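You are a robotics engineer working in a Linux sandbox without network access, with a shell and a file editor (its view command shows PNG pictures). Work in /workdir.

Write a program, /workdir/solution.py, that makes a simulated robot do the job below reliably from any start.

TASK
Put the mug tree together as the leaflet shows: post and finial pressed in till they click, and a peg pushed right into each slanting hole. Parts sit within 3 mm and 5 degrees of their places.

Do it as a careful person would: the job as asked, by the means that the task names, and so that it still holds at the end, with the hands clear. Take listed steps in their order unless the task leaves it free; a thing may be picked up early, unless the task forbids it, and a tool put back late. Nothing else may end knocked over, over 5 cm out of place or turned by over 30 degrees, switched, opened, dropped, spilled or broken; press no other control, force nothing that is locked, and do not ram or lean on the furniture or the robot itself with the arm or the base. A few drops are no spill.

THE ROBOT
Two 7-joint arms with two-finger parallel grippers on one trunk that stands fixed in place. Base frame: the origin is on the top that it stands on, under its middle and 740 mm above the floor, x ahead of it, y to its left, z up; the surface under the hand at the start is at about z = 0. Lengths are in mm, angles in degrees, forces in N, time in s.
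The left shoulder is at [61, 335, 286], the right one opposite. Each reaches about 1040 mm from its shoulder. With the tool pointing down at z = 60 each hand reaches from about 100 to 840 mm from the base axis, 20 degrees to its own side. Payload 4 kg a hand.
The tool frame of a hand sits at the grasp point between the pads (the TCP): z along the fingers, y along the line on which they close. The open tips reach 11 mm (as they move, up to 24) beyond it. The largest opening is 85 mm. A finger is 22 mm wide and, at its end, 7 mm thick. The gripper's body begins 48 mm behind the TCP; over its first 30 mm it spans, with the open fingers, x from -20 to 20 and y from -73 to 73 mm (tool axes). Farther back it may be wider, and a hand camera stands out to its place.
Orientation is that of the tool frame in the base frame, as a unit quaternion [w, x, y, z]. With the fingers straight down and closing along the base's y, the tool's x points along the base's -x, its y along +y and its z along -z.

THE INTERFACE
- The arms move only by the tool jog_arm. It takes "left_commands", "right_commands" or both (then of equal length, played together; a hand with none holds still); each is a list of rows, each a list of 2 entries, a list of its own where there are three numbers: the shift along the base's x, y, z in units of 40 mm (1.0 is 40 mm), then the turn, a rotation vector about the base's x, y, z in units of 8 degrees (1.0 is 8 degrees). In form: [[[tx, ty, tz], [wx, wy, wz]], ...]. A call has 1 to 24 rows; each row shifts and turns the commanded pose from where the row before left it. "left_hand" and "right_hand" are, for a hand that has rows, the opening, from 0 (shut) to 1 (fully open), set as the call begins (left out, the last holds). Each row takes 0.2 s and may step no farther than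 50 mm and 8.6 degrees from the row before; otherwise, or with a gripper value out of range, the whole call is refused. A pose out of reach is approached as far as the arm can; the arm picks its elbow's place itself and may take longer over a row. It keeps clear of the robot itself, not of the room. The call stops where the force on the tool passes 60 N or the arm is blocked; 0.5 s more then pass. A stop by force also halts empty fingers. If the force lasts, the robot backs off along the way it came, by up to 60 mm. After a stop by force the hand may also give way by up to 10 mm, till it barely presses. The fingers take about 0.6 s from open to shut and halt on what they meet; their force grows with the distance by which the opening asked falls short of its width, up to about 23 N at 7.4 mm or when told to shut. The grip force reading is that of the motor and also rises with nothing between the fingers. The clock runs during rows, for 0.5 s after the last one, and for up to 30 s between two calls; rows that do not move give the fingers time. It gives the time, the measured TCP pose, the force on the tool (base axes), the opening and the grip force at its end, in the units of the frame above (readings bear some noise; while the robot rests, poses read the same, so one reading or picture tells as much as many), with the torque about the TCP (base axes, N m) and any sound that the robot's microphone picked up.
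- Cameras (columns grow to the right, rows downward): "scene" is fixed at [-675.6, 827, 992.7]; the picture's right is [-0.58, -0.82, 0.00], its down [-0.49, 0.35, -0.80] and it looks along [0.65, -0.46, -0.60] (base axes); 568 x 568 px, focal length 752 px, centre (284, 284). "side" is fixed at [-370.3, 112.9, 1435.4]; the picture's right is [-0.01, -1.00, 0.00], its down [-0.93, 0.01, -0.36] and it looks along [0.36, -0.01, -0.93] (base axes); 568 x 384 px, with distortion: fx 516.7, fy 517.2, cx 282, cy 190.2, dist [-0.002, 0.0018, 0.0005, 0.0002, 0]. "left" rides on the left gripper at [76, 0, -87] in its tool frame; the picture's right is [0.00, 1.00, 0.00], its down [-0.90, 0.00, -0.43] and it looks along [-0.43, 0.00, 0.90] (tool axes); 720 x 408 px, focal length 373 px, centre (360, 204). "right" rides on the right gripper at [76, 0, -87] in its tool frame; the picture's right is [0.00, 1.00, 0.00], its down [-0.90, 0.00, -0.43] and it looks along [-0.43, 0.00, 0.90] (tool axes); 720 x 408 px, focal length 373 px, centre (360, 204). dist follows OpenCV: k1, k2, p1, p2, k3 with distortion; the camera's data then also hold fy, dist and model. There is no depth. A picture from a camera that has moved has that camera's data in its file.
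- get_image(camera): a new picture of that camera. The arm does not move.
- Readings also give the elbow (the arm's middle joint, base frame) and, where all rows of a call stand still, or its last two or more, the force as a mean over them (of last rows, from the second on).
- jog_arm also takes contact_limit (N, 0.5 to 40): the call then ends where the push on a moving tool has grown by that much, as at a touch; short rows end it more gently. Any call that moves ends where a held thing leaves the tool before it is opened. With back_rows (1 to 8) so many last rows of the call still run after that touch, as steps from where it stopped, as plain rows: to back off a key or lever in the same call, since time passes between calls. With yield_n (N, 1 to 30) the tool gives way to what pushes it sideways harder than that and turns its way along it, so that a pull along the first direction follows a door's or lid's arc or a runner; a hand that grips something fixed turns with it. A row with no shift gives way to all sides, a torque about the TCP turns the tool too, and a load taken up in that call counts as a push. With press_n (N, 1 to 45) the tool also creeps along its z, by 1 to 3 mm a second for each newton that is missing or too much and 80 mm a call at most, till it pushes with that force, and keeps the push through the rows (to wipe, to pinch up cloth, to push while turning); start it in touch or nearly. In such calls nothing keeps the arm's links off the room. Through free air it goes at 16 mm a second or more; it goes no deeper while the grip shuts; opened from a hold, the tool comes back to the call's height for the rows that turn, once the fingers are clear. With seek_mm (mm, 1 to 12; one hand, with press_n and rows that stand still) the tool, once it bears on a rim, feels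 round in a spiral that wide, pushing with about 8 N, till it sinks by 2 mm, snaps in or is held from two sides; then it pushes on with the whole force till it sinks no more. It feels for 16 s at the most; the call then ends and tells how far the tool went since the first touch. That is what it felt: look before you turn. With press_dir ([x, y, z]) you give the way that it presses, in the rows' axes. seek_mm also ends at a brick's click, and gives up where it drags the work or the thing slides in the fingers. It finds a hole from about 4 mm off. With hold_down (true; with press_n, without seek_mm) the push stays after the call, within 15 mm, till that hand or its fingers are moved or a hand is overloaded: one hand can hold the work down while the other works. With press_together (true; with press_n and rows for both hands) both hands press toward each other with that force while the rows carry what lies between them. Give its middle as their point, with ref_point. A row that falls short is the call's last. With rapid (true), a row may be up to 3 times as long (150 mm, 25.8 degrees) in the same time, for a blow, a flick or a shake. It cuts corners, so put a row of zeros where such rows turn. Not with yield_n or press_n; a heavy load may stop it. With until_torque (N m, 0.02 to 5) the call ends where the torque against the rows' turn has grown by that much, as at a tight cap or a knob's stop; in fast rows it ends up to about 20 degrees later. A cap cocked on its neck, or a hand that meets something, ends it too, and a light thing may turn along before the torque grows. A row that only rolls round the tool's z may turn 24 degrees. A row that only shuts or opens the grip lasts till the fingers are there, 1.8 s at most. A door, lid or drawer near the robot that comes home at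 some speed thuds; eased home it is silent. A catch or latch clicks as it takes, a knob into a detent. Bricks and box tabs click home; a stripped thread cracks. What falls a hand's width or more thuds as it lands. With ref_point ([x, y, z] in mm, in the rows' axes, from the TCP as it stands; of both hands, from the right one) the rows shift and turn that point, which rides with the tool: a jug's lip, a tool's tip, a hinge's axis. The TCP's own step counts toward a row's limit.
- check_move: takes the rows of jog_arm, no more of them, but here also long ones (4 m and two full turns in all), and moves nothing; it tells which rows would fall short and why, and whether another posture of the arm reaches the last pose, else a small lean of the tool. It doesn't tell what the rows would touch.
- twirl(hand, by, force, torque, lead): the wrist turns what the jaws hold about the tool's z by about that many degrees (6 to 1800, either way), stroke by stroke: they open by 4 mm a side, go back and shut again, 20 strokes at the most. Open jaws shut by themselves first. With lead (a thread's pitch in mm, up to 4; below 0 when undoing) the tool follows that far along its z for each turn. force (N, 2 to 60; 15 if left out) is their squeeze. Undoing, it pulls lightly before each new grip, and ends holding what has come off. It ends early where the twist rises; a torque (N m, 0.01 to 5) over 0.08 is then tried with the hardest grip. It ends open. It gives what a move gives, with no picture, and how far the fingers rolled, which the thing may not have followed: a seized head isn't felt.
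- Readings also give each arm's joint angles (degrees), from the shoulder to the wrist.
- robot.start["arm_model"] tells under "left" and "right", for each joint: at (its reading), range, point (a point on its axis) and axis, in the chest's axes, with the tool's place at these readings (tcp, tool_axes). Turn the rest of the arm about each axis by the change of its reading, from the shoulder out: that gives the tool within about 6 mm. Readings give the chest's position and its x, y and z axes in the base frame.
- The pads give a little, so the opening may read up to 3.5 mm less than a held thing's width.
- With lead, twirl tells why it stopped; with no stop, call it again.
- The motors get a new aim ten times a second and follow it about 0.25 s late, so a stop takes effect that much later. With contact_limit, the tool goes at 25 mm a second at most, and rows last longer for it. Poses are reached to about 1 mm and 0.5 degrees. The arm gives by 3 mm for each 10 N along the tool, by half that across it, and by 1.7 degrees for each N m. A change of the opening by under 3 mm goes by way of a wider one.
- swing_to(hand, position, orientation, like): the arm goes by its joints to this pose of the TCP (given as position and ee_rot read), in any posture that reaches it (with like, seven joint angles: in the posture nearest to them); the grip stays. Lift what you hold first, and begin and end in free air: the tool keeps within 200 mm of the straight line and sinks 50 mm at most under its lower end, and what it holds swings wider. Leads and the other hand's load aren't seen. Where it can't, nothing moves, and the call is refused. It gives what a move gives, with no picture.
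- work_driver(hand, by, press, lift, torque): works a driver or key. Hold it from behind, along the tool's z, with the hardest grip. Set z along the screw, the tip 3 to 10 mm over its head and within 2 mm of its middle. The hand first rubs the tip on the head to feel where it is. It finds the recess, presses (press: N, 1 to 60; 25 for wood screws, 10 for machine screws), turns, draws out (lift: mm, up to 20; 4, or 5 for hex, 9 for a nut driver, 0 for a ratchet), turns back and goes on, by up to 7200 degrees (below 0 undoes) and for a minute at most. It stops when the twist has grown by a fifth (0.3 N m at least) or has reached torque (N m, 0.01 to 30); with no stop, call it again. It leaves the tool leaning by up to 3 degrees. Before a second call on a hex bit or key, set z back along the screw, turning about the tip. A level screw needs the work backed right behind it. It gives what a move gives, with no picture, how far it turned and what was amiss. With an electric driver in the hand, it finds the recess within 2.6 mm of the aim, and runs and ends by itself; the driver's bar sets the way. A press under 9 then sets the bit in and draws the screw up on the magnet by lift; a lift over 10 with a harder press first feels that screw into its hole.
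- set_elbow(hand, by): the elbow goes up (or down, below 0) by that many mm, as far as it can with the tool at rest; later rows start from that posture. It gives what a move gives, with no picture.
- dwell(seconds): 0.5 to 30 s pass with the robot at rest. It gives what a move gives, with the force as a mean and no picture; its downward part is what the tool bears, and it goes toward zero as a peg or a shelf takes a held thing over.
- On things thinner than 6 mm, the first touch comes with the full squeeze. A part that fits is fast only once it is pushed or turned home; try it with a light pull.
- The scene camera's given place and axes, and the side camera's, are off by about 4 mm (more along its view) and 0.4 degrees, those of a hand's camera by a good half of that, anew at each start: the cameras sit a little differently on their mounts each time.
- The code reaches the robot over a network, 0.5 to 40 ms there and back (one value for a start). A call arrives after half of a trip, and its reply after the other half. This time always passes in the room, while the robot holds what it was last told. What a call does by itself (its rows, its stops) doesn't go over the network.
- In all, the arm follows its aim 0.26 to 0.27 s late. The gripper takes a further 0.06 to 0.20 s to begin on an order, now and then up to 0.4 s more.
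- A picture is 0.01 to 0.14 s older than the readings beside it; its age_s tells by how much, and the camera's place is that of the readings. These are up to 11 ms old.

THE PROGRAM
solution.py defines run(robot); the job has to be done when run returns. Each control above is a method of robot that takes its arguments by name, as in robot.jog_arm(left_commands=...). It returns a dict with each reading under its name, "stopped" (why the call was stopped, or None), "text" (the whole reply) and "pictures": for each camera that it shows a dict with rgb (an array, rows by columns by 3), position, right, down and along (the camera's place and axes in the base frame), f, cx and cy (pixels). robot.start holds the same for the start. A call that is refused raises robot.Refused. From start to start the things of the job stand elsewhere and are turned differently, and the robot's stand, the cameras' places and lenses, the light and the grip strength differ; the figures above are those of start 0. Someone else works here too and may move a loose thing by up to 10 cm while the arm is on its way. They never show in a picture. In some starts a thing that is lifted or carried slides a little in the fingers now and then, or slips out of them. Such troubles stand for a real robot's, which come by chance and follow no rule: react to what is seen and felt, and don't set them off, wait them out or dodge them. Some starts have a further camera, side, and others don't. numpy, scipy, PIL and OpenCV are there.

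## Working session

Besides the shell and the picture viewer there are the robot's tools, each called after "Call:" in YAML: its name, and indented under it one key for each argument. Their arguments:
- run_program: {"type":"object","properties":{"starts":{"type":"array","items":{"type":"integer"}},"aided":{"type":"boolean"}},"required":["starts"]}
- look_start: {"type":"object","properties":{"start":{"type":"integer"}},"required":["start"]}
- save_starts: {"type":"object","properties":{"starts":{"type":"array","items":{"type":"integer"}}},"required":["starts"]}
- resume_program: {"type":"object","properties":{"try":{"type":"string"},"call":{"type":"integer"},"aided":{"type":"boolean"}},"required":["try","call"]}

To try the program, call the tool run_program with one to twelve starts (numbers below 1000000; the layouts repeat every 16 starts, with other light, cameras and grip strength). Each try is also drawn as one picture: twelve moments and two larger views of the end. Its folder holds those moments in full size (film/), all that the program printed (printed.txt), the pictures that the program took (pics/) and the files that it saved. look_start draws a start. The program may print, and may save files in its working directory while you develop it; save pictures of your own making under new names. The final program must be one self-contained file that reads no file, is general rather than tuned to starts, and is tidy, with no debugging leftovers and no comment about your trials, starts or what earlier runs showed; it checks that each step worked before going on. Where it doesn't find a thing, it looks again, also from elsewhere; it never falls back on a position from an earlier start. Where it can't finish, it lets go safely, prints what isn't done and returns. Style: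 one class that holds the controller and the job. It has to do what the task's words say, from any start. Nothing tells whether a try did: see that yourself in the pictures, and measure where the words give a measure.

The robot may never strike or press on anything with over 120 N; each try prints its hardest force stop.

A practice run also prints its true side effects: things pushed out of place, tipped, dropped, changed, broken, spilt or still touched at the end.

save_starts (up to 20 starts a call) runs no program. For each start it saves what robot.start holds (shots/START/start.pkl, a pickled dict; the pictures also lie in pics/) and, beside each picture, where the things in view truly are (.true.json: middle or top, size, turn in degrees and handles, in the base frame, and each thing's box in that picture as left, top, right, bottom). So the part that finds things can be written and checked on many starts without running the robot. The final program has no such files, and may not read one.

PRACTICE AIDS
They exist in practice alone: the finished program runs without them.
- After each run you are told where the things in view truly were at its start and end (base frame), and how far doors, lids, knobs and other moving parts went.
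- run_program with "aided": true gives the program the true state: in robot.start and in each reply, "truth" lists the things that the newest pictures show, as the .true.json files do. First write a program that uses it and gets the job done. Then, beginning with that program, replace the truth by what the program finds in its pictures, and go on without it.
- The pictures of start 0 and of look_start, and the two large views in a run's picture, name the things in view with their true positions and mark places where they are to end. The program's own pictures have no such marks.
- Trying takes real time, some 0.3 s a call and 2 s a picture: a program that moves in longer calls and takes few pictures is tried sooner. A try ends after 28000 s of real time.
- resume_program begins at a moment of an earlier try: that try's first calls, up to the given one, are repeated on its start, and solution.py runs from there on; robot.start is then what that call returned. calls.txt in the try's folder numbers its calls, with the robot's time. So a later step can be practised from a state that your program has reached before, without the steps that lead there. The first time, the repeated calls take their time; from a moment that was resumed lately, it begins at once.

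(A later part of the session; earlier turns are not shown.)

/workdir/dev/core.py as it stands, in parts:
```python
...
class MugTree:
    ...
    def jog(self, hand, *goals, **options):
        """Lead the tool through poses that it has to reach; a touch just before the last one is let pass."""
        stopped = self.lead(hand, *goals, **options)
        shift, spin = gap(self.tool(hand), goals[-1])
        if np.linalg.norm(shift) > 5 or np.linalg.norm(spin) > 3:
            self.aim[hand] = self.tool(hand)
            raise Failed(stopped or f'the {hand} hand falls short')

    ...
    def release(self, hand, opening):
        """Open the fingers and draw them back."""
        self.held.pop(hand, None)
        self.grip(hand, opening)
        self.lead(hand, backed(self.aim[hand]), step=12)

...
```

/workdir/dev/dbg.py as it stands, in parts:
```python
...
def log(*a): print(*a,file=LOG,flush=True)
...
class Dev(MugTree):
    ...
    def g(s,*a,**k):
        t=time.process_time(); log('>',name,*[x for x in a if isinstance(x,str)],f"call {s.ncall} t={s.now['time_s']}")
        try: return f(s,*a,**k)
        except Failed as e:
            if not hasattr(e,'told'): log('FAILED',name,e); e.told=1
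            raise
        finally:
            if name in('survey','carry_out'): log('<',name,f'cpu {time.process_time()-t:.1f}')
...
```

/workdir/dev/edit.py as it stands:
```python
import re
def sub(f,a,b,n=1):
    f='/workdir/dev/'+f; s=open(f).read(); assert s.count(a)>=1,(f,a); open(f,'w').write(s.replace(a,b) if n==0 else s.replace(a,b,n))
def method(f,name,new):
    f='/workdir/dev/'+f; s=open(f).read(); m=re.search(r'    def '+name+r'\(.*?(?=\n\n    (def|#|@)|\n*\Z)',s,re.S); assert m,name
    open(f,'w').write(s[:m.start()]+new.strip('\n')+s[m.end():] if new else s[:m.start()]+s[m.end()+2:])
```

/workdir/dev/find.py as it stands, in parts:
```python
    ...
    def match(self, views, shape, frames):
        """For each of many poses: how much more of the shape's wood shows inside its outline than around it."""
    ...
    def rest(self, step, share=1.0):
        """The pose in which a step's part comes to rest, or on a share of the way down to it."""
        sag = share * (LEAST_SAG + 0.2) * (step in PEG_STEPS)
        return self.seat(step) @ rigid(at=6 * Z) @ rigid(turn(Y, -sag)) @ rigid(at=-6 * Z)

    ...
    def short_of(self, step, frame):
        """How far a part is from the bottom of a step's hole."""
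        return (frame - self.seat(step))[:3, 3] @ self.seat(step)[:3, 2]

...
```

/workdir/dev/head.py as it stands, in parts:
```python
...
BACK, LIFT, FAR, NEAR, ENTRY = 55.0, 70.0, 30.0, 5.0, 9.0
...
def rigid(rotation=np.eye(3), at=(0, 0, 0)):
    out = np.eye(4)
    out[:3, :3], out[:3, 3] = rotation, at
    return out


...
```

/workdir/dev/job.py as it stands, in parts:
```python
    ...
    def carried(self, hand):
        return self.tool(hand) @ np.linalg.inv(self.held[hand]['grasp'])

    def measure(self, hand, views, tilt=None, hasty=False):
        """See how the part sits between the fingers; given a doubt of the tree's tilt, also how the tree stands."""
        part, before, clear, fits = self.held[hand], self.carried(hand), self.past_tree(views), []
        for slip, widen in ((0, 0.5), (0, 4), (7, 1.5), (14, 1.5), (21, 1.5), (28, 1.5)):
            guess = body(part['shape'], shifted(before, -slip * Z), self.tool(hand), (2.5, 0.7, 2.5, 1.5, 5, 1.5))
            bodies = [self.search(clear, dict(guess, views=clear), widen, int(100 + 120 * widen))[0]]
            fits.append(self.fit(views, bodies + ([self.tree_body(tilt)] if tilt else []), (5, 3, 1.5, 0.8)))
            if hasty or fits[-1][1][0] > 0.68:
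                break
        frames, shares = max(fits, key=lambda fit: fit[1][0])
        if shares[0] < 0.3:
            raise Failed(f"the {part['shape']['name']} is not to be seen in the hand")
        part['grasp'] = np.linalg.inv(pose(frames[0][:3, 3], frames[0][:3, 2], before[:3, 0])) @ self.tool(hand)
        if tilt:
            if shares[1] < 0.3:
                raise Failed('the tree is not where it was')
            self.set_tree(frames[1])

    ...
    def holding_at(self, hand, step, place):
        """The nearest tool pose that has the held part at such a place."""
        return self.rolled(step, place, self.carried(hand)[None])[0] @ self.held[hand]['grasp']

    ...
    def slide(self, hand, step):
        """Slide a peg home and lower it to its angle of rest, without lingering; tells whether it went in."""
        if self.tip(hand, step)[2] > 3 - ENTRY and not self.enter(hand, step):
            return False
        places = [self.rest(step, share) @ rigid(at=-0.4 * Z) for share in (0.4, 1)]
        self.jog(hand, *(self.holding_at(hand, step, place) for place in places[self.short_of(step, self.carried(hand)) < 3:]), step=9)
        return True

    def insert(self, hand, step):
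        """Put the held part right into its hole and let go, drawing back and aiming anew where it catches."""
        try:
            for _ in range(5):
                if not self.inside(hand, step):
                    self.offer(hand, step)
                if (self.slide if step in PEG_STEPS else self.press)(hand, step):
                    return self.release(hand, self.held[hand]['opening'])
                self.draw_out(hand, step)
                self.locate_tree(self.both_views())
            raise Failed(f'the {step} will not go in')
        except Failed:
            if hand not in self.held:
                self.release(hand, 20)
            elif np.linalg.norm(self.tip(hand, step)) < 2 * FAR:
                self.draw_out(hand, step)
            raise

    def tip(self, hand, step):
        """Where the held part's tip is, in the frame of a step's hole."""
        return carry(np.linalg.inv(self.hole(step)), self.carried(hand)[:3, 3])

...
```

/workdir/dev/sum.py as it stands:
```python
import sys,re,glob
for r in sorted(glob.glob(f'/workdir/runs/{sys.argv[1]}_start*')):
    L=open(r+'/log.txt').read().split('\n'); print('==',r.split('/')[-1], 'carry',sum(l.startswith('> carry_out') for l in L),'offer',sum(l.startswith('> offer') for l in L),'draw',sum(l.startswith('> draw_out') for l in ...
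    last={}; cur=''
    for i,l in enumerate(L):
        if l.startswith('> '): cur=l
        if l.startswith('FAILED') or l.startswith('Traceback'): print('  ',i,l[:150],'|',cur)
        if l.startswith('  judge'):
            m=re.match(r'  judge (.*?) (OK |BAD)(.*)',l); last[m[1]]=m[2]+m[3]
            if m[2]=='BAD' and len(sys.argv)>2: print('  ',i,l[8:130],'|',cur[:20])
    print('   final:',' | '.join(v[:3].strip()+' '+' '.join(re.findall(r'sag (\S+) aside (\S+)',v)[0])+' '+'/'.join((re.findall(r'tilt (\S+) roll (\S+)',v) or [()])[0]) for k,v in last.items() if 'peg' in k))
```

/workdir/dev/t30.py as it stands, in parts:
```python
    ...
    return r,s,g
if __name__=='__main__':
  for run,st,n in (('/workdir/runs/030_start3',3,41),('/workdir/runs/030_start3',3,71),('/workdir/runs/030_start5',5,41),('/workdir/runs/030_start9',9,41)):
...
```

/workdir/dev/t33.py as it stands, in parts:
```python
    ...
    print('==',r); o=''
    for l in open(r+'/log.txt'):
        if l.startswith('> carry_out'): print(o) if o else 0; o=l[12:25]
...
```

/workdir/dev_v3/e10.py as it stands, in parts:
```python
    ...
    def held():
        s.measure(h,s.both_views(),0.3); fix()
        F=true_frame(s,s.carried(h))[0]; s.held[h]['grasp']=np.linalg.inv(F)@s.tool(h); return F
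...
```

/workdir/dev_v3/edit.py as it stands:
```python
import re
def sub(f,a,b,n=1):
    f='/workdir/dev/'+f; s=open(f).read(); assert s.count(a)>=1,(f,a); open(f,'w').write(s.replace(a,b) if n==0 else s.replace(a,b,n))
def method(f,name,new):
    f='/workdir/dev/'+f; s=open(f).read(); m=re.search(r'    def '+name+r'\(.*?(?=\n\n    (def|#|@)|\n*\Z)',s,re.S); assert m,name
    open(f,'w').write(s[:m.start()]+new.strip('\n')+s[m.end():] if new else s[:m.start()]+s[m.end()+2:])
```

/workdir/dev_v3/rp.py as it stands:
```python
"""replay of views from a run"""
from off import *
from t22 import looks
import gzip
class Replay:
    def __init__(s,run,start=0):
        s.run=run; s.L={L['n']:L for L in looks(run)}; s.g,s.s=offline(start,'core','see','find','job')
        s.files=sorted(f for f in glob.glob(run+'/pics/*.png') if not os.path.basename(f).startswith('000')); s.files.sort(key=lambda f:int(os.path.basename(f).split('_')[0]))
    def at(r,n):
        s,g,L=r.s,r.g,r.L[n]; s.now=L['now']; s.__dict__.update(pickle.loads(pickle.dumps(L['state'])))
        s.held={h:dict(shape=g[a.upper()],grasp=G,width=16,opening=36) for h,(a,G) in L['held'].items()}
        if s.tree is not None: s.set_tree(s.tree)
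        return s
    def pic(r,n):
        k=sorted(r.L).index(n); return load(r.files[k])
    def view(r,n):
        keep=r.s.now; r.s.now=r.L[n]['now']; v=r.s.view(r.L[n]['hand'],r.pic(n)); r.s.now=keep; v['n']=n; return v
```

```bash
cd /workdir && cat > /tmp/ed2.py <<'EOF'
import sys; sys.path.insert(0,'/workdir/dev')
from edit import *
sub('job.py','''            if hand not in self.held:
                self.release(hand, 20)
            elif np.linalg.norm(self.tip(hand, step)) < 2 * FAR:
''','''            if hand in self.held and np.linalg.norm(self.tip(hand, step)) < 2 * FAR:
''')
sub('job.py','''        places = [self.rest(step, share) @ rigid(at=-0.4 * Z) for share in (0.4, 1)]
        self.jog(hand, *(self.holding_at(hand, step, place) for place in places[self.short_of(step, self.carried(hand)) < 3:]), step=9)
''','''        shares = (0.4, 1) if self.short_of(step, self.carried(hand)) > 3 else (1,)
        self.jog(hand, *(self.holding_at(hand, step, self.rest(step, share) @ rigid(at=-0.4 * Z)) for share in shares), step=12)
''')
EOF
python3 /tmp/ed2.py; ./mk.sh ck; cat > dev/t35.py <<'EOF'
from rp import *
import sys,time
def test(run,st,ns,tilt,G=None):
    r=Replay(run,st); s=r.at(ns[-1]); g=r.g
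    vs=[r.view(n) for n in ns]; h=next(iter(s.held))
    if G is not None: s.held[h]['grasp']=G
    f=s.fit
    def fit(*a,**k):
        o=f(*a,**k); c=g['carry'](o[0][0],s.held[h]['shape']['length']/2*np.eye(3)[2]); T=min([t for t in s.now['truth'] if s.held[h]['shape']['name'] in t['name'] and t['name'][0]=='m'],key=lambda t:np.linalg.norm(c-t['centre']))
        print('   ',o[1],'err',c-T['centre']); return o
    s.fit=fit; t=time.process_time(); print(run,ns)
    try: s.measure(h,vs,tilt)
    except Exception as e: print('  ',repr(e))
    print('   cpu',round(time.process_time()-t,1)); return s.held[h]['grasp']
if __name__=='__main__':
    test('/workdir/runs/031_start1',1,[52],None)
    test('/workdir/runs/031_start1',1,[55,58],0.1)
    import re
    for st in (2,4,14,15):
        run=f'/workdir/runs/031_start{st}'
        ns=[eval(m[1]) for l in open(run+'/log.txt') for m in [re.match(r'  fit\d+ (\[\d+(, \d+)?\]) post',l)] if m][1:4]
        for n in ns: test(run,st,n,0.1 if len(n)>1 else None)
EOF
cd dev && python3 t35.py
```

```text
/workdir/runs/031_start1 [52]
    [0.52] err [ 0.39  0.97 16.92]
    [0.37] err [ 0.12  1.63 13.58]
    [0.48] err [-2.01  1.43 11.04]
    [0.5] err [-2.    0.79  2.56]
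    [0.48] err [-1.6   1.17 -2.54]
    [0.48] err [-2.36  0.81 -4.26]
   cpu 0.4
/workdir/runs/031_start1 [55, 58]
    [0.24 0.71] err [-1.18  2.32 17.42]
    [0.29 0.7 ] err [ 2.56  0.64 10.56]
    [0.25 0.69] err [-1.26  2.2  10.88]
    [0.63 0.71] err [0.03 1.29 1.38]
    [0.51 0.71] err [0.08 1.47 0.34]
    [0.34 0.7 ] err [-0.34  1.75 -3.84]
   cpu 1.1
/workdir/runs/031_start2 [53]
    [0.47] err [-0.28  0.84  0.38]
    [0.47] err [-0.27  0.7   0.36]
    [0.15] err [ 1.75  0.56 -7.06]
    [0.32] err [ -3.04   0.93 -13.58]
    [0.31] err [ -0.48   1.03 -12.83]
    [0.25] err [ -3.93   1.32 -27.36]
   cpu 0.4
/workdir/runs/031_start2 [57, 60]
    [0.62 0.78] err [0.34 0.94 1.15]
    [0.61 0.78] err [0.43 1.04 1.15]
    [0.62 0.77] err [0.32 0.89 1.15]
    [0.23 0.78] err [-0.48  1.1  -9.98]
    [0.2  0.77] err [ -1.22   1.16 -11.82]
    [0.17 0.77] err [ -2.19   0.95 -23.31]
   cpu 1.0
/workdir/runs/031_start2 [63, 64]
    [0.59 0.67] err [0.52 0.54 0.88]
    [0.6  0.66] err [0.58 0.59 0.86]
    [0.59 0.66] err [0.45 0.57 0.77]
    [0.2  0.66] err [ -0.79   0.27 -14.46]
    [0.2  0.66] err [ -0.75   0.34 -14.37]
    [0.2  0.66] err [  0.34   0.38 -28.56]
   cpu 1.1
/workdir/runs/031_start4 [53]
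    [0.51] err [-1.54  0.79 -0.08]
    [0.3] err [ 4.57 -0.23 -0.01]
    [0.27] err [ 2.8   0.2  -8.16]
    [0.23] err [  1.64   0.8  -12.18]
    [0.41] err [ -0.93   0.65 -11.86]
    [0.28] err [ -4.75   0.9  -21.85]
   cpu 0.5
/workdir/runs/031_start4 [53]
    [0.51] err [-1.54  0.79 -0.08]
    [0.3] err [ 4.57 -0.23 -0.01]
    [0.27] err [ 2.8   0.2  -8.16]
    [0.23] err [  1.64   0.8  -12.18]
    [0.41] err [ -0.93   0.65 -11.86]
    [0.28] err [ -4.75   0.9  -21.85]
   cpu 0.4
/workdir/runs/031_start4 [56, 59]
    [0.72 0.73] err [-0.18  1.34  0.38]
   cpu 0.2
/workdir/runs/031_start14 [86]
    [0.49] err [0.41 0.87 1.22]
    [0.52] err [1.21 1.42 3.6 ]
    [0.49] err [-1.46 -0.48 -2.96]
    [0.36] err [-2.66 -0.89 -9.42]
    [0.26] err [ -2.25  -0.12 -19.18]
    [0.23] err [ -4.86  -0.57 -19.76]
   cpu 0.4
/workdir/runs/031_start14 [89, 95]
    [0.23 0.8 ] err [-1.03  1.6   7.72]
    [0.6  0.79] err [1.08 1.6  1.34]
    [0.59 0.79] err [0.85 1.71 1.27]
    [0.25 0.8 ] err [ 0.28  1.75 -7.5 ]
    [0.25 0.79] err [  0.42   1.95 -10.52]
    [0.22 0.8 ] err [  0.22   1.58 -17.91]
   cpu 1.0
/workdir/runs/031_start14 [89, 95]
    [0.23 0.8 ] err [-1.03  1.6   7.72]
    [0.6  0.79] err [1.08 1.6  1.34]
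    [0.59 0.79] err [0.85 1.71 1.27]
    [0.25 0.8 ] err [ 0.28  1.75 -7.5 ]
    [0.25 0.79] err [  0.42   1.95 -10.52]
    [0.22 0.8 ] err [  0.22   1.58 -17.91]
   cpu 1.0
/workdir/runs/031_start15 [83]
    [0.57] err [-3.11 -0.87  3.33]
    [0.58] err [-3.48 -0.92  4.  ]
    [0.3] err [-0.38  0.07 -8.55]
    [0.32] err [ -2.13  -0.76 -12.1 ]
    [0.31] err [ -2.24  -0.76 -15.88]
    [0.28] err [ -2.44  -0.51 -28.34]
   cpu 0.4
/workdir/runs/031_start15 [87, 90]
    [0.62 0.72] err [-1.04  1.42  0.43]
    [0.63 0.71] err [-1.    1.31  0.47]
    [0.63 0.71] err [-1.08  1.29  0.43]
    [0.64 0.71] err [-1.16  1.3   0.45]
    [0.21 0.68] err [-2.54  2.09 -9.71]
    [0.22 0.7 ] err [ -1.34   1.55 -20.66]
   cpu 0.9
/workdir/runs/031_start15 [93, 94]
    [0.61 0.61] err [-0.33  0.75  0.09]
    [0.62 0.62] err [-0.3   0.8   0.21]
    [0.61 0.62] err [-0.3   0.91 -0.01]
    [0.16 0.6 ] err [-0.27  3.64 -9.62]
    [0.12 0.6 ] err [ -5.     2.14 -15.08]
    [0.19 0.61] err [  0.84   2.87 -29.57]
   cpu 0.9
```

```bash
cd /workdir && python3 - <<'EOF'
import sys; sys.path.insert(0,'/workdir/dev')
from edit import *
sub('job.py',"for slip, widen in ((0, 0.5), (0, 4), (7, 1.5), (14, 1.5), (21, 1.5), (28, 1.5)):","for slip, widen in [(0, 0.5), (0, 4)] + [(slip, 1.5) for slip in (7, -7, 14, -14, 21, 28)]:")
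EOF
./mk.sh ck; rm -rf runs/00* runs/01* runs/02[0-8]*; df -h /workdir | tail -1
```

```text
/dev/vda        252G  2.3G   79G   3% /
```

Call:
run_program:
  starts: [4,11,14,15,6,7,8,10]
  aided: true

```text
start 4: the program ran to its end; ended at 675 s after 392 calls; force stops 0; side effects: none; picture: runs/033_start4/film.png
truly, at the start (base frame, mm): mug tree foot middle [189.0, 7.0, 11.0], turned 172.0 degrees; maple peg middle [124.0, 214.0, 45.0], turned -101.0 degrees; maple peg middle [113.0, 161.0, 45.0], turned -101.0 degrees; maple peg middle [178.0, 203.0, 45.0], turned -101.0 degrees; maple peg middle [167.0, 150.0, 45.0], turned -101.0 degrees; maple peg middle [232.0, 192.0, 45.0], turned -101.0 degrees; maple peg middle [221.0, 139.0, 45.0], turned -101.0 degrees; mug tree post middle [263.0, -209.0, 120.0], turned 148.0 degrees; maple finial middle [68.0, -145.0, 32.0], turned -113.0 degrees; leaflet middle [470.0, 116.0, 133.0], turned -83.0 degrees; leaflet middle [447.0, 570.0, 133.0], turned -90.0 degrees; yellow pen blank middle [255.0, 420.0, 40.0], turned -90.0 degrees; end bushing middle [207.0, 420.0, 27.0], turned -90.0 degrees; knurled mandrel nut middle [198.0, 345.0, 8.0], turned -90.0 degrees; right peg board middle [183.0, 420.0, 20.0], turned -90.0 degrees; black spacer middle [159.0, 420.0, 25.0], turned -90.0 degrees
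truly, at the end (base frame, mm): mug tree foot middle [190.0, 7.0, 11.0], turned 140.0 degrees; maple peg middle [188.0, -36.0, 219.0], turned 38.0 degrees; maple peg middle [194.0, 49.0, 219.0], turned -168.0 degrees; maple peg middle [152.0, -13.0, 165.0], turned -46.0 degrees; maple peg middle [228.0, 26.0, 165.0], turned 134.0 degrees; maple peg middle [155.0, 30.0, 111.0], turned -81.0 degrees; maple peg middle [226.0, -17.0, 111.0], turned 57.0 degrees; mug tree post middle [190.0, 7.0, 126.0], turned 147.0 degrees; maple finial middle [190.0, 7.0, 260.0], turned -76.0 degrees; yellow pen blank middle [255.0, 420.0, 40.0], turned -90.0 degrees; end bushing middle [207.0, 420.0, 27.0], turned -90.0 degrees; leaflet middle [447.0, 570.0, 133.0], turned -90.0 degrees; knurled mandrel nut middle [198.0, 345.0, 8.0], turned -90.0 degrees; black spacer middle [159.0, 420.0, 25.0], turned -90.0 degrees; right peg board middle [183.0, 420.0, 20.0], turned -90.0 degrees
The mug tree is put together.

start 11: the program ran to its end; ended at 288 s after 165 calls; force stops 0; side effects: none; picture: runs/033_start11/film.png
truly, at the start (base frame, mm): mug tree foot middle [144.0, 45.0, 11.0], turned 95.0 degrees; maple peg middle [42.0, 227.0, 45.0], turned -83.0 degrees; maple peg middle [48.0, 174.0, 45.0], turned -83.0 degrees; maple peg middle [96.0, 234.0, 45.0], turned -83.0 degrees; maple peg middle [103.0, 180.0, 45.0], turned -83.0 degrees; maple peg middle [151.0, 240.0, 45.0], turned -83.0 degrees; maple peg middle [157.0, 186.0, 45.0], turned -83.0 degrees; mug tree post middle [278.0, -48.0, 120.0], turned 140.0 degrees; maple finial middle [59.0, -107.0, 32.0], turned -87.0 degrees; leaflet middle [472.0, 75.0, 133.0], turned -84.0 degrees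; leaflet middle [447.0, 570.0, 133.0], turned -90.0 degrees; purple pen blank middle [255.0, 720.0, 44.0], turned -90.0 degrees; yellow pen blank middle [255.0, 420.0, 40.0], turned -90.0 degrees; left peg board middle [183.0, 720.0, 20.0], turned -90.0 degrees; right peg board middle [183.0, 420.0, 20.0], turned -90.0 degrees; knurled mandrel nut middle [198.0, 345.0, 8.0], turned -90.0 degrees
truly, at the end (base frame, mm): mug tree foot middle [144.0, 45.0, 11.0], turned 80.0 degrees; maple peg middle [42.0, 227.0, 45.0], turned -83.0 degrees; maple peg middle [48.0, 173.0, 45.0], turned -83.0 degrees; maple peg middle [97.0, 233.0, 45.0], turned -83.0 degrees; maple peg middle [106.0, 63.0, 111.0], turned -73.0 degrees; maple peg middle [152.0, 239.0, 45.0], turned -83.0 degrees; maple peg middle [183.0, 27.0, 111.0], turned 66.0 degrees; mug tree post middle [144.0, 45.0, 126.0], turned 155.0 degrees; maple finial middle [59.0, -107.0, 32.0], turned -87.0 degrees; dowel board middle [100.0, 206.0, 9.0], turned -83.0 degrees; post board middle [104.0, -104.0, 9.0], turned -87.0 degrees; right peg board middle [183.0, 420.0, 20.0], turned -90.0 degrees; leaflet middle [472.0, 75.0, 133.0], turned -84.0 degrees
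Looking again, since the left arm finds no way to stand aside.
Looking again, since the left arm finds no way to stand aside.
Looking again, since the left arm finds no way to stand aside.
Looking again, since the left arm finds no way to stand aside.
Looking again, since the left arm finds no way to stand aside.
Could not clear away, since the left arm finds no way to stand aside.
Not done: middle peg 1, middle peg 2, upper peg 1, upper peg 2, finial.

start 14: the program ran to its end; ended at 1287 s after 675 calls; force stops 0; side effects: none; picture: runs/033_start14/film.png
truly, at the start (base frame, mm): mug tree foot middle [158.0, 12.0, 11.0], turned 73.0 degrees; maple peg middle [136.0, 263.0, 45.0], turned -94.0 degrees; maple peg middle [132.0, 209.0, 45.0], turned -94.0 degrees; maple peg middle [191.0, 259.0, 45.0], turned -94.0 degrees; maple peg middle [187.0, 205.0, 45.0], turned -94.0 degrees; maple peg middle [245.0, 255.0, 45.0], turned -94.0 degrees; maple peg middle [241.0, 201.0, 45.0], turned -94.0 degrees; mug tree post middle [183.0, -170.0, 122.0], turned -93.0 degrees; maple finial middle [103.0, -166.0, 32.0], turned -93.0 degrees; leaflet middle [442.0, 64.0, 133.0], turned -94.0 degrees; leaflet middle [397.0, 570.0, 133.0], turned -90.0 degrees; yellow pen blank middle [205.0, 420.0, 40.0], turned -90.0 degrees; end bushing middle [157.0, 420.0, 27.0], turned -90.0 degrees; dowel board middle [189.0, 232.0, 9.0], turned -94.0 degrees; post board middle [148.0, -168.0, 9.0], turned -93.0 degrees; right peg board middle [133.0, 420.0, 20.0], turned -90.0 degrees
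truly, at the end (base frame, mm): mug tree foot middle [161.0, 14.0, 11.0], turned -17.0 degrees; maple peg middle [159.0, -28.0, 219.0], turned -2.0 degrees; maple peg middle [123.0, -5.0, 165.0], turned -44.0 degrees; maple peg middle [164.0, 57.0, 219.0], turned -148.0 degrees; maple peg middle [126.0, 38.0, 111.0], turned 58.0 degrees; maple peg middle [200.0, 33.0, 165.0], turned 138.0 degrees; maple peg middle [198.0, -8.0, 111.0], turned 77.0 degrees; mug tree post middle [161.0, 14.0, 126.0], turned 147.0 degrees; maple finial middle [161.0, 14.0, 260.0], turned -65.0 degrees; leaflet middle [397.0, 570.0, 133.0], turned -90.0 degrees; yellow pen blank middle [205.0, 420.0, 40.0], turned -90.0 degrees; end bushing middle [157.0, 420.0, 27.0], turned -90.0 degrees
The mug tree is put together.

start 15: the program ran to its end; ended at 811 s after 452 calls; force stops 0; side effects: none; picture: runs/033_start15/film.png
truly, at the start (base frame, mm): mug tree foot middle [205.0, -441.0, 11.0], turned -22.0 degrees; maple peg middle [148.0, -241.0, 45.0], turned -78.0 degrees; maple peg middle [159.0, -293.0, 45.0], turned -78.0 degrees; maple peg middle [201.0, -229.0, 45.0], turned -78.0 degrees; maple peg middle [213.0, -282.0, 45.0], turned -78.0 degrees; maple peg middle [255.0, -218.0, 45.0], turned -78.0 degrees; maple peg middle [267.0, -270.0, 45.0], turned -78.0 degrees; mug tree post middle [214.0, -722.0, 120.0], turned 105.0 degrees; maple finial middle [114.0, -778.0, 24.0], turned -180.0 degrees; leaflet middle [447.0, 70.0, 133.0], turned -90.0 degrees; leaflet middle [449.0, -496.0, 133.0], turned -80.0 degrees; yellow pen blank middle [255.0, -80.0, 40.0], turned -90.0 degrees; end bushing middle [207.0, -80.0, 27.0], turned -90.0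 degrees; right peg board middle [183.0, -80.0, 20.0], turned -90.0 degrees; black spacer middle [159.0, -80.0, 25.0], turned -90.0 degrees; knurled mandrel nut middle [198.0, -155.0, 8.0], turned -90.0 degrees
truly, at the end (base frame, mm): mug tree foot middle [238.0, -443.0, 11.0], turned -37.0 degrees; maple peg middle [195.0, -443.0, 219.0], turned -132.0 degrees; maple peg middle [281.0, -443.0, 219.0], turned 37.0 degrees; maple peg middle [217.0, -406.0, 165.0], turned -134.0 degrees; maple peg middle [258.0, -480.0, 165.0], turned 14.0 degrees; maple peg middle [259.0, -406.0, 111.0], turned 108.0 degrees; maple peg middle [217.0, -480.0, 111.0], turned -73.0 degrees; mug tree post middle [238.0, -443.0, 126.0], turned 60.0 degrees; maple finial middle [238.0, -443.0, 260.0], turned -151.0 degrees; yellow pen blank middle [255.0, -80.0, 40.0], turned -90.0 degrees; end bushing middle [207.0, -80.0, 27.0], turned -90.0 degrees; black spacer middle [159.0, -80.0, 25.0], turned -90.0 degrees; nylon washer middle [111.0, -80.0, 29.0], turned -90.0 degrees; right peg board middle [183.0, -80.0, 20.0], turned -90.0 degrees; knurled mandrel nut middle [198.0, -155.0, 8.0], turned -90.0 degrees; leaflet middle [447.0, 70.0, 133.0], turned -90.0 degrees
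The mug tree is put together.

start 6: the program ran to its end; ended at 1188 s after 566 calls; force stops 0; side effects: none; picture: runs/033_start6/film.png
truly, at the start (base frame, mm): mug tree foot middle [162.0, 46.0, 11.0], turned -166.0 degrees; maple peg middle [158.0, 252.0, 45.0], turned -90.0 degrees; maple peg middle [158.0, 198.0, 45.0], turned -90.0 degrees; maple peg middle [213.0, 252.0, 45.0], turned -90.0 degrees; maple peg middle [213.0, 198.0, 45.0], turned -90.0 degrees; maple peg middle [268.0, 252.0, 45.0], turned -90.0 degrees; maple peg middle [268.0, 198.0, 45.0], turned -90.0 degrees; mug tree post middle [133.0, -224.0, 120.0], turned -23.0 degrees; maple finial middle [0.0, -238.0, 24.0], turned 141.0 degrees; leaflet middle [447.0, 570.0, 133.0], turned -90.0 degrees; leaflet middle [465.0, 43.0, 133.0], turned -86.0 degrees; yellow pen blank middle [255.0, 420.0, 40.0], turned -90.0 degrees; end bushing middle [207.0, 420.0, 27.0], turned -90.0 degrees; right peg board middle [183.0, 420.0, 20.0], turned -90.0 degrees; black spacer middle [159.0, 420.0, 25.0], turned -90.0 degrees; knurled mandrel nut middle [198.0, 345.0, 8.0], turned -90.0 degrees
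truly, at the end (base frame, mm): mug tree foot middle [162.0, 44.0, 11.0], turned 179.0 degrees; maple peg middle [195.0, 17.0, 165.0], turned -170.0 degrees; maple peg middle [122.0, 28.0, 219.0], turned -67.0 degrees; maple peg middle [201.0, 61.0, 219.0], turned 132.0 degrees; maple peg middle [168.0, 87.0, 111.0], turned -51.0 degrees; maple peg middle [128.0, 70.0, 165.0], turned -85.0 degrees; maple peg middle [157.0, 2.0, 111.0], turned -7.0 degrees; mug tree post middle [162.0, 44.0, 126.0], turned -98.0 degrees; maple finial middle [162.0, 44.0, 260.0], turned 133.0 degrees; yellow pen blank middle [255.0, 420.0, 40.0], turned -90.0 degrees; leaflet middle [447.0, 570.0, 133.0], turned -90.0 degrees; end bushing middle [207.0, 420.0, 27.0], turned -90.0 degrees; black spacer middle [159.0, 420.0, 25.0], turned -90.0 degrees; knurled mandrel nut middle [198.0, 345.0, 8.0], turned -90.0 degrees; right peg board middle [183.0, 420.0, 20.0], turned -90.0 degrees
Looking again, since the right arm finds no way to watch from the side.
Looking again, since the right arm finds no way to watch from the side.
The mug tree is put together.

start 7: the program ran to its end; ended at 634 s after 366 calls; force stops 0; side effects: none; picture: runs/033_start7/film.png
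truly, at the start (base frame, mm): mug tree foot middle [223.0, 22.0, 11.0], turned 92.0 degrees; maple peg middle [143.0, 245.0, 45.0], turned -107.0 degrees; maple peg middle [127.0, 193.0, 45.0], turned -107.0 degrees; maple peg middle [195.0, 230.0, 45.0], turned -107.0 degrees; maple peg middle [180.0, 178.0, 45.0], turned -107.0 degrees; maple peg middle [248.0, 214.0, 45.0], turned -107.0 degrees; maple peg middle [233.0, 162.0, 45.0], turned -107.0 degrees; mug tree post middle [239.0, -106.0, 120.0], turned -92.0 degrees; maple finial middle [181.0, -219.0, 24.0], turned 99.0 degrees; leaflet middle [447.0, 570.0, 133.0], turned -90.0 degrees; leaflet middle [472.0, -40.0, 133.0], turned -81.0 degrees; yellow pen blank middle [255.0, 420.0, 40.0], turned -90.0 degrees; end bushing middle [207.0, 420.0, 27.0], turned -90.0 degrees; right peg board middle [183.0, 420.0, 20.0], turned -90.0 degrees; knurled mandrel nut middle [198.0, 345.0, 8.0], turned -90.0 degrees; black spacer middle [159.0, 420.0, 25.0], turned -90.0 degrees
truly, at the end (base frame, mm): mug tree foot middle [223.0, 21.0, 11.0], turned 91.0 degrees; maple peg middle [186.0, 1.0, 219.0], turned -79.0 degrees; maple peg middle [261.0, 41.0, 219.0], turned 119.0 degrees; maple peg middle [259.0, -3.0, 165.0], turned 143.0 degrees; maple peg middle [187.0, 44.0, 165.0], turned 39.0 degrees; maple peg middle [222.0, -22.0, 111.0], turned -1.0 degrees; maple peg middle [224.0, 63.0, 111.0], turned -92.0 degrees; mug tree post middle [223.0, 21.0, 126.0], turned -92.0 degrees; maple finial middle [223.0, 21.0, 260.0], turned 7.0 degrees; yellow pen blank middle [255.0, 420.0, 40.0], turned -90.0 degrees; leaflet middle [447.0, 570.0, 133.0], turned -90.0 degrees; end bushing middle [207.0, 420.0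, 27.0], turned -90.0 degrees; black spacer middle [159.0, 420.0, 25.0], turned -90.0 degrees; knurled mandrel nut middle [198.0, 345.0, 8.0], turned -90.0 degrees; right peg board middle [183.0, 420.0, 20.0], turned -90.0 degrees
The mug tree is put together.

start 8: the program ran to its end; ended at 944 s after 532 calls; force stops 0; side effects: none; picture: runs/033_start8/film.png
truly, at the start (base frame, mm): mug tree foot middle [161.0, 31.0, 11.0], turned 0.0 degrees; maple peg middle [86.0, 206.0, 45.0], turned -79.0 degrees; maple peg middle [96.0, 153.0, 45.0], turned -79.0 degrees; maple peg middle [140.0, 216.0, 45.0], turned -79.0 degrees; maple peg middle [150.0, 163.0, 45.0], turned -79.0 degrees; maple peg middle [194.0, 226.0, 45.0], turned -79.0 degrees; maple peg middle [204.0, 173.0, 45.0], turned -79.0 degrees; mug tree post middle [151.0, -205.0, 120.0], turned -62.0 degrees; maple finial middle [82.0, -226.0, 24.0], turned -148.0 degrees; leaflet middle [438.0, 23.0, 133.0], turned -91.0 degrees; leaflet middle [447.0, 570.0, 133.0], turned -90.0 degrees; yellow pen blank middle [255.0, 420.0, 40.0], turned -90.0 degrees; post board middle [128.0, -130.0, 9.0], turned -90.0 degrees; end bushing middle [207.0, 420.0, 27.0], turned -90.0 degrees; dowel board middle [145.0, 190.0, 9.0], turned -79.0 degrees
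truly, at the end (base frame, mm): mug tree foot middle [161.0, 32.0, 11.0], turned -2.0 degrees; maple peg middle [119.0, 37.0, 219.0], turned -115.0 degrees; maple peg middle [203.0, 25.0, 219.0], turned -83.0 degrees; maple peg middle [177.0, -8.0, 165.0], turned 4.0 degrees; maple peg middle [146.0, 72.0, 165.0], turned -174.0 degrees; maple peg middle [135.0, -2.0, 111.0], turned -22.0 degrees; maple peg middle [188.0, 66.0, 111.0], turned -176.0 degrees; mug tree post middle [161.0, 32.0, 126.0], turned -129.0 degrees; maple finial middle [161.0, 32.0, 260.0], turned -126.0 degrees; yellow pen blank middle [255.0, 420.0, 40.0], turned -90.0 degrees; leaflet middle [447.0, 570.0, 133.0], turned -90.0 degrees; end bushing middle [207.0, 420.0, 27.0], turned -90.0 degrees; black spacer middle [159.0, 420.0, 25.0], turned -90.0 degrees; knurled mandrel nut middle [198.0, 345.0, 8.0], turned -90.0 degrees; right peg board middle [183.0, 420.0, 20.0], turned -90.0 degrees
The mug tree is put together.

start 10: the program ran to its end; ended at 668 s after 395 calls; force stops 0; side effects: none; picture: runs/033_start10/film.png
truly, at the start (base frame, mm): mug tree foot middle [254.0, 19.0, 11.0], turned -17.0 degrees; maple peg middle [99.0, 217.0, 45.0], turned -88.0 degrees; maple peg middle [100.0, 163.0, 45.0], turned -88.0 degrees; maple peg middle [154.0, 218.0, 45.0], turned -88.0 degrees; maple peg middle [155.0, 164.0, 45.0], turned -88.0 degrees; maple peg middle [209.0, 220.0, 45.0], turned -88.0 degrees; maple peg middle [210.0, 166.0, 45.0], turned -88.0 degrees; mug tree post middle [303.0, -148.0, 120.0], turned -96.0 degrees; maple finial middle [134.0, -267.0, 24.0], turned -9.0 degrees; leaflet middle [447.0, 570.0, 133.0], turned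 -90.0 degrees; leaflet middle [489.0, 68.0, 133.0], turned -101.0 degrees; yellow pen blank middle [255.0, 420.0, 40.0], turned -90.0 degrees; end bushing middle [207.0, 420.0, 27.0], turned -90.0 degrees; knurled mandrel nut middle [198.0, 345.0, 8.0], turned -90.0 degrees; post board middle [128.0, -130.0, 9.0], turned -90.0 degrees; right peg board middle [183.0, 420.0, 20.0], turned -90.0 degrees
truly, at the end (base frame, mm): mug tree foot middle [254.0, 19.0, 11.0], turned -17.0 degrees; maple peg middle [288.0, -6.0, 165.0], turned 144.0 degrees; maple peg middle [219.0, 44.0, 165.0], turned -110.0 degrees; maple peg middle [293.0, 37.0, 220.0], turned 130.0 degrees; maple peg middle [215.0, 2.0, 219.0], turned -66.0 degrees; maple peg middle [250.0, -24.0, 111.0], turned -24.0 degrees; maple peg middle [259.0, 62.0, 111.0], turned -96.0 degrees; mug tree post middle [254.0, 19.0, 126.0], turned -96.0 degrees; maple finial middle [254.0, 19.0, 260.0], turned -14.0 degrees; yellow pen blank middle [255.0, 420.0, 40.0], turned -90.0 degrees; leaflet middle [447.0, 570.0, 133.0], turned -90.0 degrees; end bushing middle [207.0, 420.0, 27.0], turned -90.0 degrees; black spacer middle [159.0, 420.0, 25.0], turned -90.0 degrees; knurled mandrel nut middle [198.0, 345.0, 8.0], turned -90.0 degrees; right peg board middle [183.0, 420.0, 20.0], turned -90.0 degrees
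The mug tree is put together.
```

```bash
cd /workdir && python3 dev/sum.py 033 v | cut -c1-200; tail -32 runs/033_start11/log.txt | cut -c1-220
```

```text
== 033_start10 carry 9 offer 8 draw 0 survey 1 inspect 3 [" 877.6610968112946 78.020594761 [('f"]
   209 lower peg 2 BAD [0.5 0.2 1. ] sag 3.90 aside +0.51 TRUE tilt 59 roll +7.6 tree [(-0.4)] | > slide right lower 
   final: OK 3.31 +0.58 58/-0.2 | OK 3.20 -0.25 58/-2.3 | OK 3.46 -0.34 58/-2.1 | OK 3.32 +0.26 58/-0.1 | OK 3.65 +0.15 58/-0.2 | OK 3.50 +0.16 59/-1.4
== 033_start11 carry 3 offer 3 draw 0 survey 1 inspect 2 [" 641.1212029457092 246.862304593 [('"]
   232 FAILED carry_out the left arm finds no way to stand aside | > slide right lower peg 2 call 156 t=281.6
   final: OK 3.22 -0.20 58/+0.4 | OK 3.61 -0.51 58/-0.5
== 033_start14 carry 18 offer 8 draw 0 survey 1 inspect 7 [' 1502.4821274280548 170.358807487 [(']
   232 lower peg 2 BAD [ 0.5 -0.   0.5] sag 5.04 aside -0.50 TRUE tilt 60 roll -14.4 tree [(0.4)] | > slide right lower 
   307 middle peg 1 BAD [0.3 0.  0.5] sag 4.53 aside -0.54 TRUE tilt 60 roll -14.7 tree [(0.5)] | > slide left middle 
   381 middle peg 2 BAD [ 0.6 -0.2  0.7] sag 4.49 aside -0.90 TRUE tilt 60 roll -13.3 tree [(0.9)] | > slide right middle
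   535 lower peg 2 BAD [ 0.7 -0.3  0.1] sag 4.33 aside +2.20 TRUE tilt 59 roll +11.0 tree [(-0.1)] | > inspect call 384 t
   537 middle peg 2 BAD [ 0.3 -0.6  0.1] sag 4.10 aside +1.19 TRUE tilt 59 roll +10.5 tree [(-0.1)] | > inspect call 384 t
   691 upper peg 1 BAD [0.  0.3 0.5] sag 3.87 aside -1.17 TRUE tilt 59 roll -8.7 tree [(-0.5)] | > inspect call 505 t
   713 upper peg 1 BAD [ 0.4 -0.  -0. ] sag 3.92 aside +0.38 TRUE tilt 59 roll +4.8 tree [(-0.5)] | > slide left upper p
   738 upper peg 1 BAD [ 0.5 -0.3 -0.3] sag 4.05 aside +0.19 TRUE tilt 59 roll -6.7 tree [(-0.5)] | > slide left upper p
   763 upper peg 1 BAD [ 0.3 -0.3 -0.3] sag 4.93 aside -2.65 TRUE tilt 60 roll -14.7 tree [(0.5)] | > slide left upper p
   824 middle peg 2 BAD [ 0.7 -0.3  0. ] sag 4.88 aside +1.14 TRUE tilt 60 roll +13.9 tree [(0.1)] | > inspect call 604 t
   final: OK 3.28 -1.09 59/+4.1 | OK 3.53 +0.79 58/+3.9 | OK 3.76 +0.56 59/+7.6 | OK 3.47 -0.13 58/+3.8 | OK 3.65 +0.77 59/-5.8 | OK 3.42 -0.08 58/+2.5
== 033_start15 carry 9 offer 8 draw 0 survey 1 inspect 4 [' 1025.0189323425293 109.445566965 [(']
   459 upper peg 2 BAD [-0.2  0.6 -0.7] sag 5.23 aside +2.76 TRUE tilt 59 roll +6.0 tree [(0.3)] | > slide right upper 
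   final: OK 3.51 -0.34 58/+0.3 | OK 3.42 -0.82 58/-0.6 | OK 3.41 +0.20 58/-0.4 | OK 3.40 +0.53 58/+2.6 | OK 3.63 -0.61 58/+0.2 | OK 3.80 +0.44 59/-8.3
== 033_start4 carry 8 offer 8 draw 0 survey 1 inspect 4 [" 913.9894986152649 90.286470397 [('f"]
   final: OK 3.60 -0.25 58/+0.4 | OK 3.40 -0.35 58/+0.0 | OK 3.43 -0.99 58/-0.2 | OK 3.40 -0.00 58/+0.9 | OK 3.31 +1.06 58/-1.0 | OK 3.49 -0.05 58/-0.6
== 033_start6 carry 14 offer 10 draw 2 survey 3 inspect 7 [" 1546.113870382309 318.281117005 [('"]
   144 FAILED offer the right arm finds no way to watch from the side | > offer left lower peg 1 call 91 t=184.9
   218 FAILED offer the right arm finds no way to watch from the side | > offer left lower peg 1 call 145 t=340.8
   285 lower peg 1 BAD [ 0.5 -0.1  0.3] sag 5.02 aside +1.04 TRUE tilt 60 roll -14.8 tree [(-0.1)] | > slide left lower p
   362 lower peg 2 BAD [ 0.3 -0.2  0.3] sag 4.12 aside -0.21 TRUE tilt 59 roll -9.8 tree [(-0.4)] | > slide right lower 
   533 upper peg 1 BAD [ 0.5 -0.2  1. ] sag 5.24 aside +0.71 TRUE tilt 60 roll -14.4 tree [(0.5)] | > slide left upper p
   631 lower peg 2 BAD [0.6 0.  0.4] sag 4.88 aside +0.95 TRUE tilt 60 roll +14.8 tree [(-0.2)] | > inspect call 455 t
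   final: OK 3.36 -0.13 58/+1.0 | OK 3.64 +0.02 58/-1.2 | OK 3.66 +0.84 58/-0.0 | OK 3.39 -0.41 58/+0.2 | OK 3.42 -0.79 58/+3.4 | OK 3.40 -0.14 58/+0.9
== 033_start7 carry 8 offer 8 draw 0 survey 1 inspect 3 [" 899.1466054916382 96.760056651 [('f"]
   final: OK 3.29 -1.13 58/+0.3 | OK 3.28 -1.40 58/+0.4 | OK 3.45 +1.07 58/-1.6 | OK 3.23 +1.60 58/-2.5 | OK 3.29 -0.14 58/+0.2 | OK 3.40 -0.58 58/+1.7
== 033_start8 carry 14 offer 8 draw 0 survey 1 inspect 4 [" 1175.786077260971 122.07235941 [('f"]
   326 middle peg 1 BAD [0.4 0.2 0.4] sag 4.77 aside +0.73 TRUE tilt 60 roll -15.0 tree [(-0.3)] | > slide right middle
   406 middle peg 2 BAD [0.2 0.1 0.9] sag 4.59 aside +0.68 TRUE tilt 60 roll -14.6 tree [(-0.1)] | > slide right middle
   476 upper peg 1 BAD [-0.1  0.3  0.3] sag 4.85 aside +0.03 TRUE tilt 60 roll -14.7 tree [(0.5)] | > slide right upper 
   548 upper peg 2 BAD [0.3 0.  0.9] sag 4.73 aside -0.56 TRUE tilt 60 roll -14.5 tree [(-0.5)] | > slide right upper 
   601 lower peg 1 BAD [ 0.3 -0.4 -0.3] sag 4.75 aside -0.59 TRUE tilt 60 roll -15.0 tree [(0.1)] | > inspect call 394 t
   604 middle peg 2 BAD [ 0.5 -0.   0.2] sag 4.70 aside +2.29 TRUE tilt 60 roll +14.4 tree [(0.1)] | > inspect call 394 t
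   final: OK 3.41 -0.16 58/+0.4 | OK 3.42 -0.36 58/-0.5 | OK 3.64 +1.03 59/+3.6 | OK 3.54 -0.28 58/-1.1 | OK 3.62 -1.60 58/-1.1 | OK 3.66 +1.06 58/-0.3
    145 swing r t=270.4 [164.1, 192.4, 232.6] F [0.3, 0.5, 0.7] o 15.0 q [83, 33, 4, 75, 0, 72, -80]  
    146 swing r t=272.2 [45.4, 88.4, 158.1] F [0.6, -0.5, 0.5] o 15.0 q [94, 41, 0, 80, 2, 83, -99]  
  best left watch from the side [1.88 1.96 1.97] 27 320
    149 swing l t=276.5 [180.0, 188.1, 178.6] F [0.5, 0.0, -0.1] o 85.4 q [-21, 36, 0, 138, -37, 69, -3]  
  fit42 [148, 151] peg [103.6  64.  114.9] el 35.0 az 156.2 yaw 20.8 share 0.87/217 d [-1.11 -0.24 -0.92  0.06 -0.72 -0.08] err [-0.7  0.7  0.4] 55 -70.0
  fit42 [148, 151] tree [143.5  45.9   0. ] el 89.9 az -12.9 yaw -24.6 share 0.91/349 d [ 0.04  0.35  0.03 -0.01  0.05 -0.22] err [-0.4  0.8  0. ] 0 155.0
  tip [-0.01 -0.11 30.33] lean [-0.01 -0.68] tree tilt [ 0.05 -0.01]
    152 jog_a r contact_limit=6.00 t=279.4 [64.3, 80.3, 144.5] F [0.2, 1.1, 0.6] o 15.0 q [92, 41, 1, 83, 3, 80, -97]  
  fit43 [154, 155] peg [122.   55.4 100.7] el 35.0 az 155.9 yaw 19.6 share 0.83/204 d [-1.29 -0.36  0.48 -0.08  0.83  0.03] err [-0.3  1.3  0.2] 55 -70.0
  fit43 [154, 155] tree [143.7  46.    0. ] el 89.9 az -31.9 yaw -24.7 share 0.86/375 d [ 0.13  0.2   0.01  0.01  0.07 -0.15] err [-0.2  0.9  0. ] 0 155.0
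  tip [-0.08 -0.52  5.74] lean [-0.06 -0.48] tree tilt [ 0.06 -0.04]
    156 jog_a r t=281.6 [65.2, 80.3, 144.1] F [-0.2, 0.1, 0.4] o 15.0 q [92, 41, 1, 83, 3, 80, -97]  
> slide right lower peg 2 call 156 t=281.6
    157 jog_a r t=282.9 [75.3, 76.0, 136.6] F [-0.2, -0.3, -1.2] o 15.0 q [90, 41, 1, 85, 3, 78, -96]  
  fit44 [158, 159] peg [132.4  50.2  92.7] el 35.8 az 154.7 yaw 18.1 share 0.78/171 d [-0.51 -0.2  -1.5  -0.09 -1.2   0.08] err [-0.3  0.6 -0.3] 55 -70.0
  fit44 [158, 159] tree [143.8  45.7   0. ] el 89.9 az -79.6 yaw -24.9 share 0.85/370 d [ 0.26 -0.16  0.02  0.11  0.08 -0.16] err [-0.1  0.4  0. ] 0 155.0
  tip [-0.09 -0.63 -8.16] lean [0.68 0.43] tree tilt [ 0.02 -0.14]
    160 jog_a r t=284.3 [79.6, 74.6, 127.3] F [-1.5, -0.2, 3.9] o 15.0 q [93, 43, 2, 84, 5, 79, -99]  
    161 jog_a r right_hand=0.42 t=285.3 [80.1, 74.5, 126.9] F [-0.2, -0.1, -0.5] o 36.2 q [93, 43, 2, 84, 5, 79, -99]  
    162 jog_a r t=286.8 [73.5, 99.4, 175.1] F [-0.7, -0.1, 0.4] o 36.2 q [93, 42, 2, 75, 5, 89, -98]  
  fit45 [164, 165] tree [144.2  45.9   0. ] el 90.0 az -29.1 yaw -24.8 share 0.90/434 d [0.28 0.35 0.03 0.   0.05 0.11] err [0.3 0.9 0. ] 0 155.0
  fit46 [164, 165] peg [140.   48.   87.9] el 31.4 az 155.8 yaw -24.9 share 0.92/189 d [-0.21  0.05  2.23  0.77 -0.5   0.  ] err [-0.7  0.5  0.1] 58 -73.0
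  judge lower peg 2 OK  [0.3 0.  0.3] sag 3.61 aside -0.51 TRUE tilt 58 roll -0.5 tree [(-0.2)]
  best left stand aside [1.46 1.52 1.52] 48 96
FAILED carry_out the left arm finds no way to stand aside
< carry_out cpu 40.5
  best left stand aside [1.46 1.52 1.52] 48 96
  best left stand aside [1.46 1.52 1.52] 48 96
  best left stand aside [1.46 1.52 1.52] 48 96
  best left stand aside [1.46 1.52 1.52] 48 96
  best left stand aside [1.46 1.52 1.52] 48 96
END ['lower peg 1', 'lower peg 2', 'post'] 641.1212029457092 246.862304593 [('foot', [144.0, 45.0, 11.0], 80.0, 0), (' peg', [42.0, 227.0, 45.0], -83.0, 0), (' peg', [48.0, 173.0, 45.0], -83.0, 0), (' peg', [97.0, 233.0,
```

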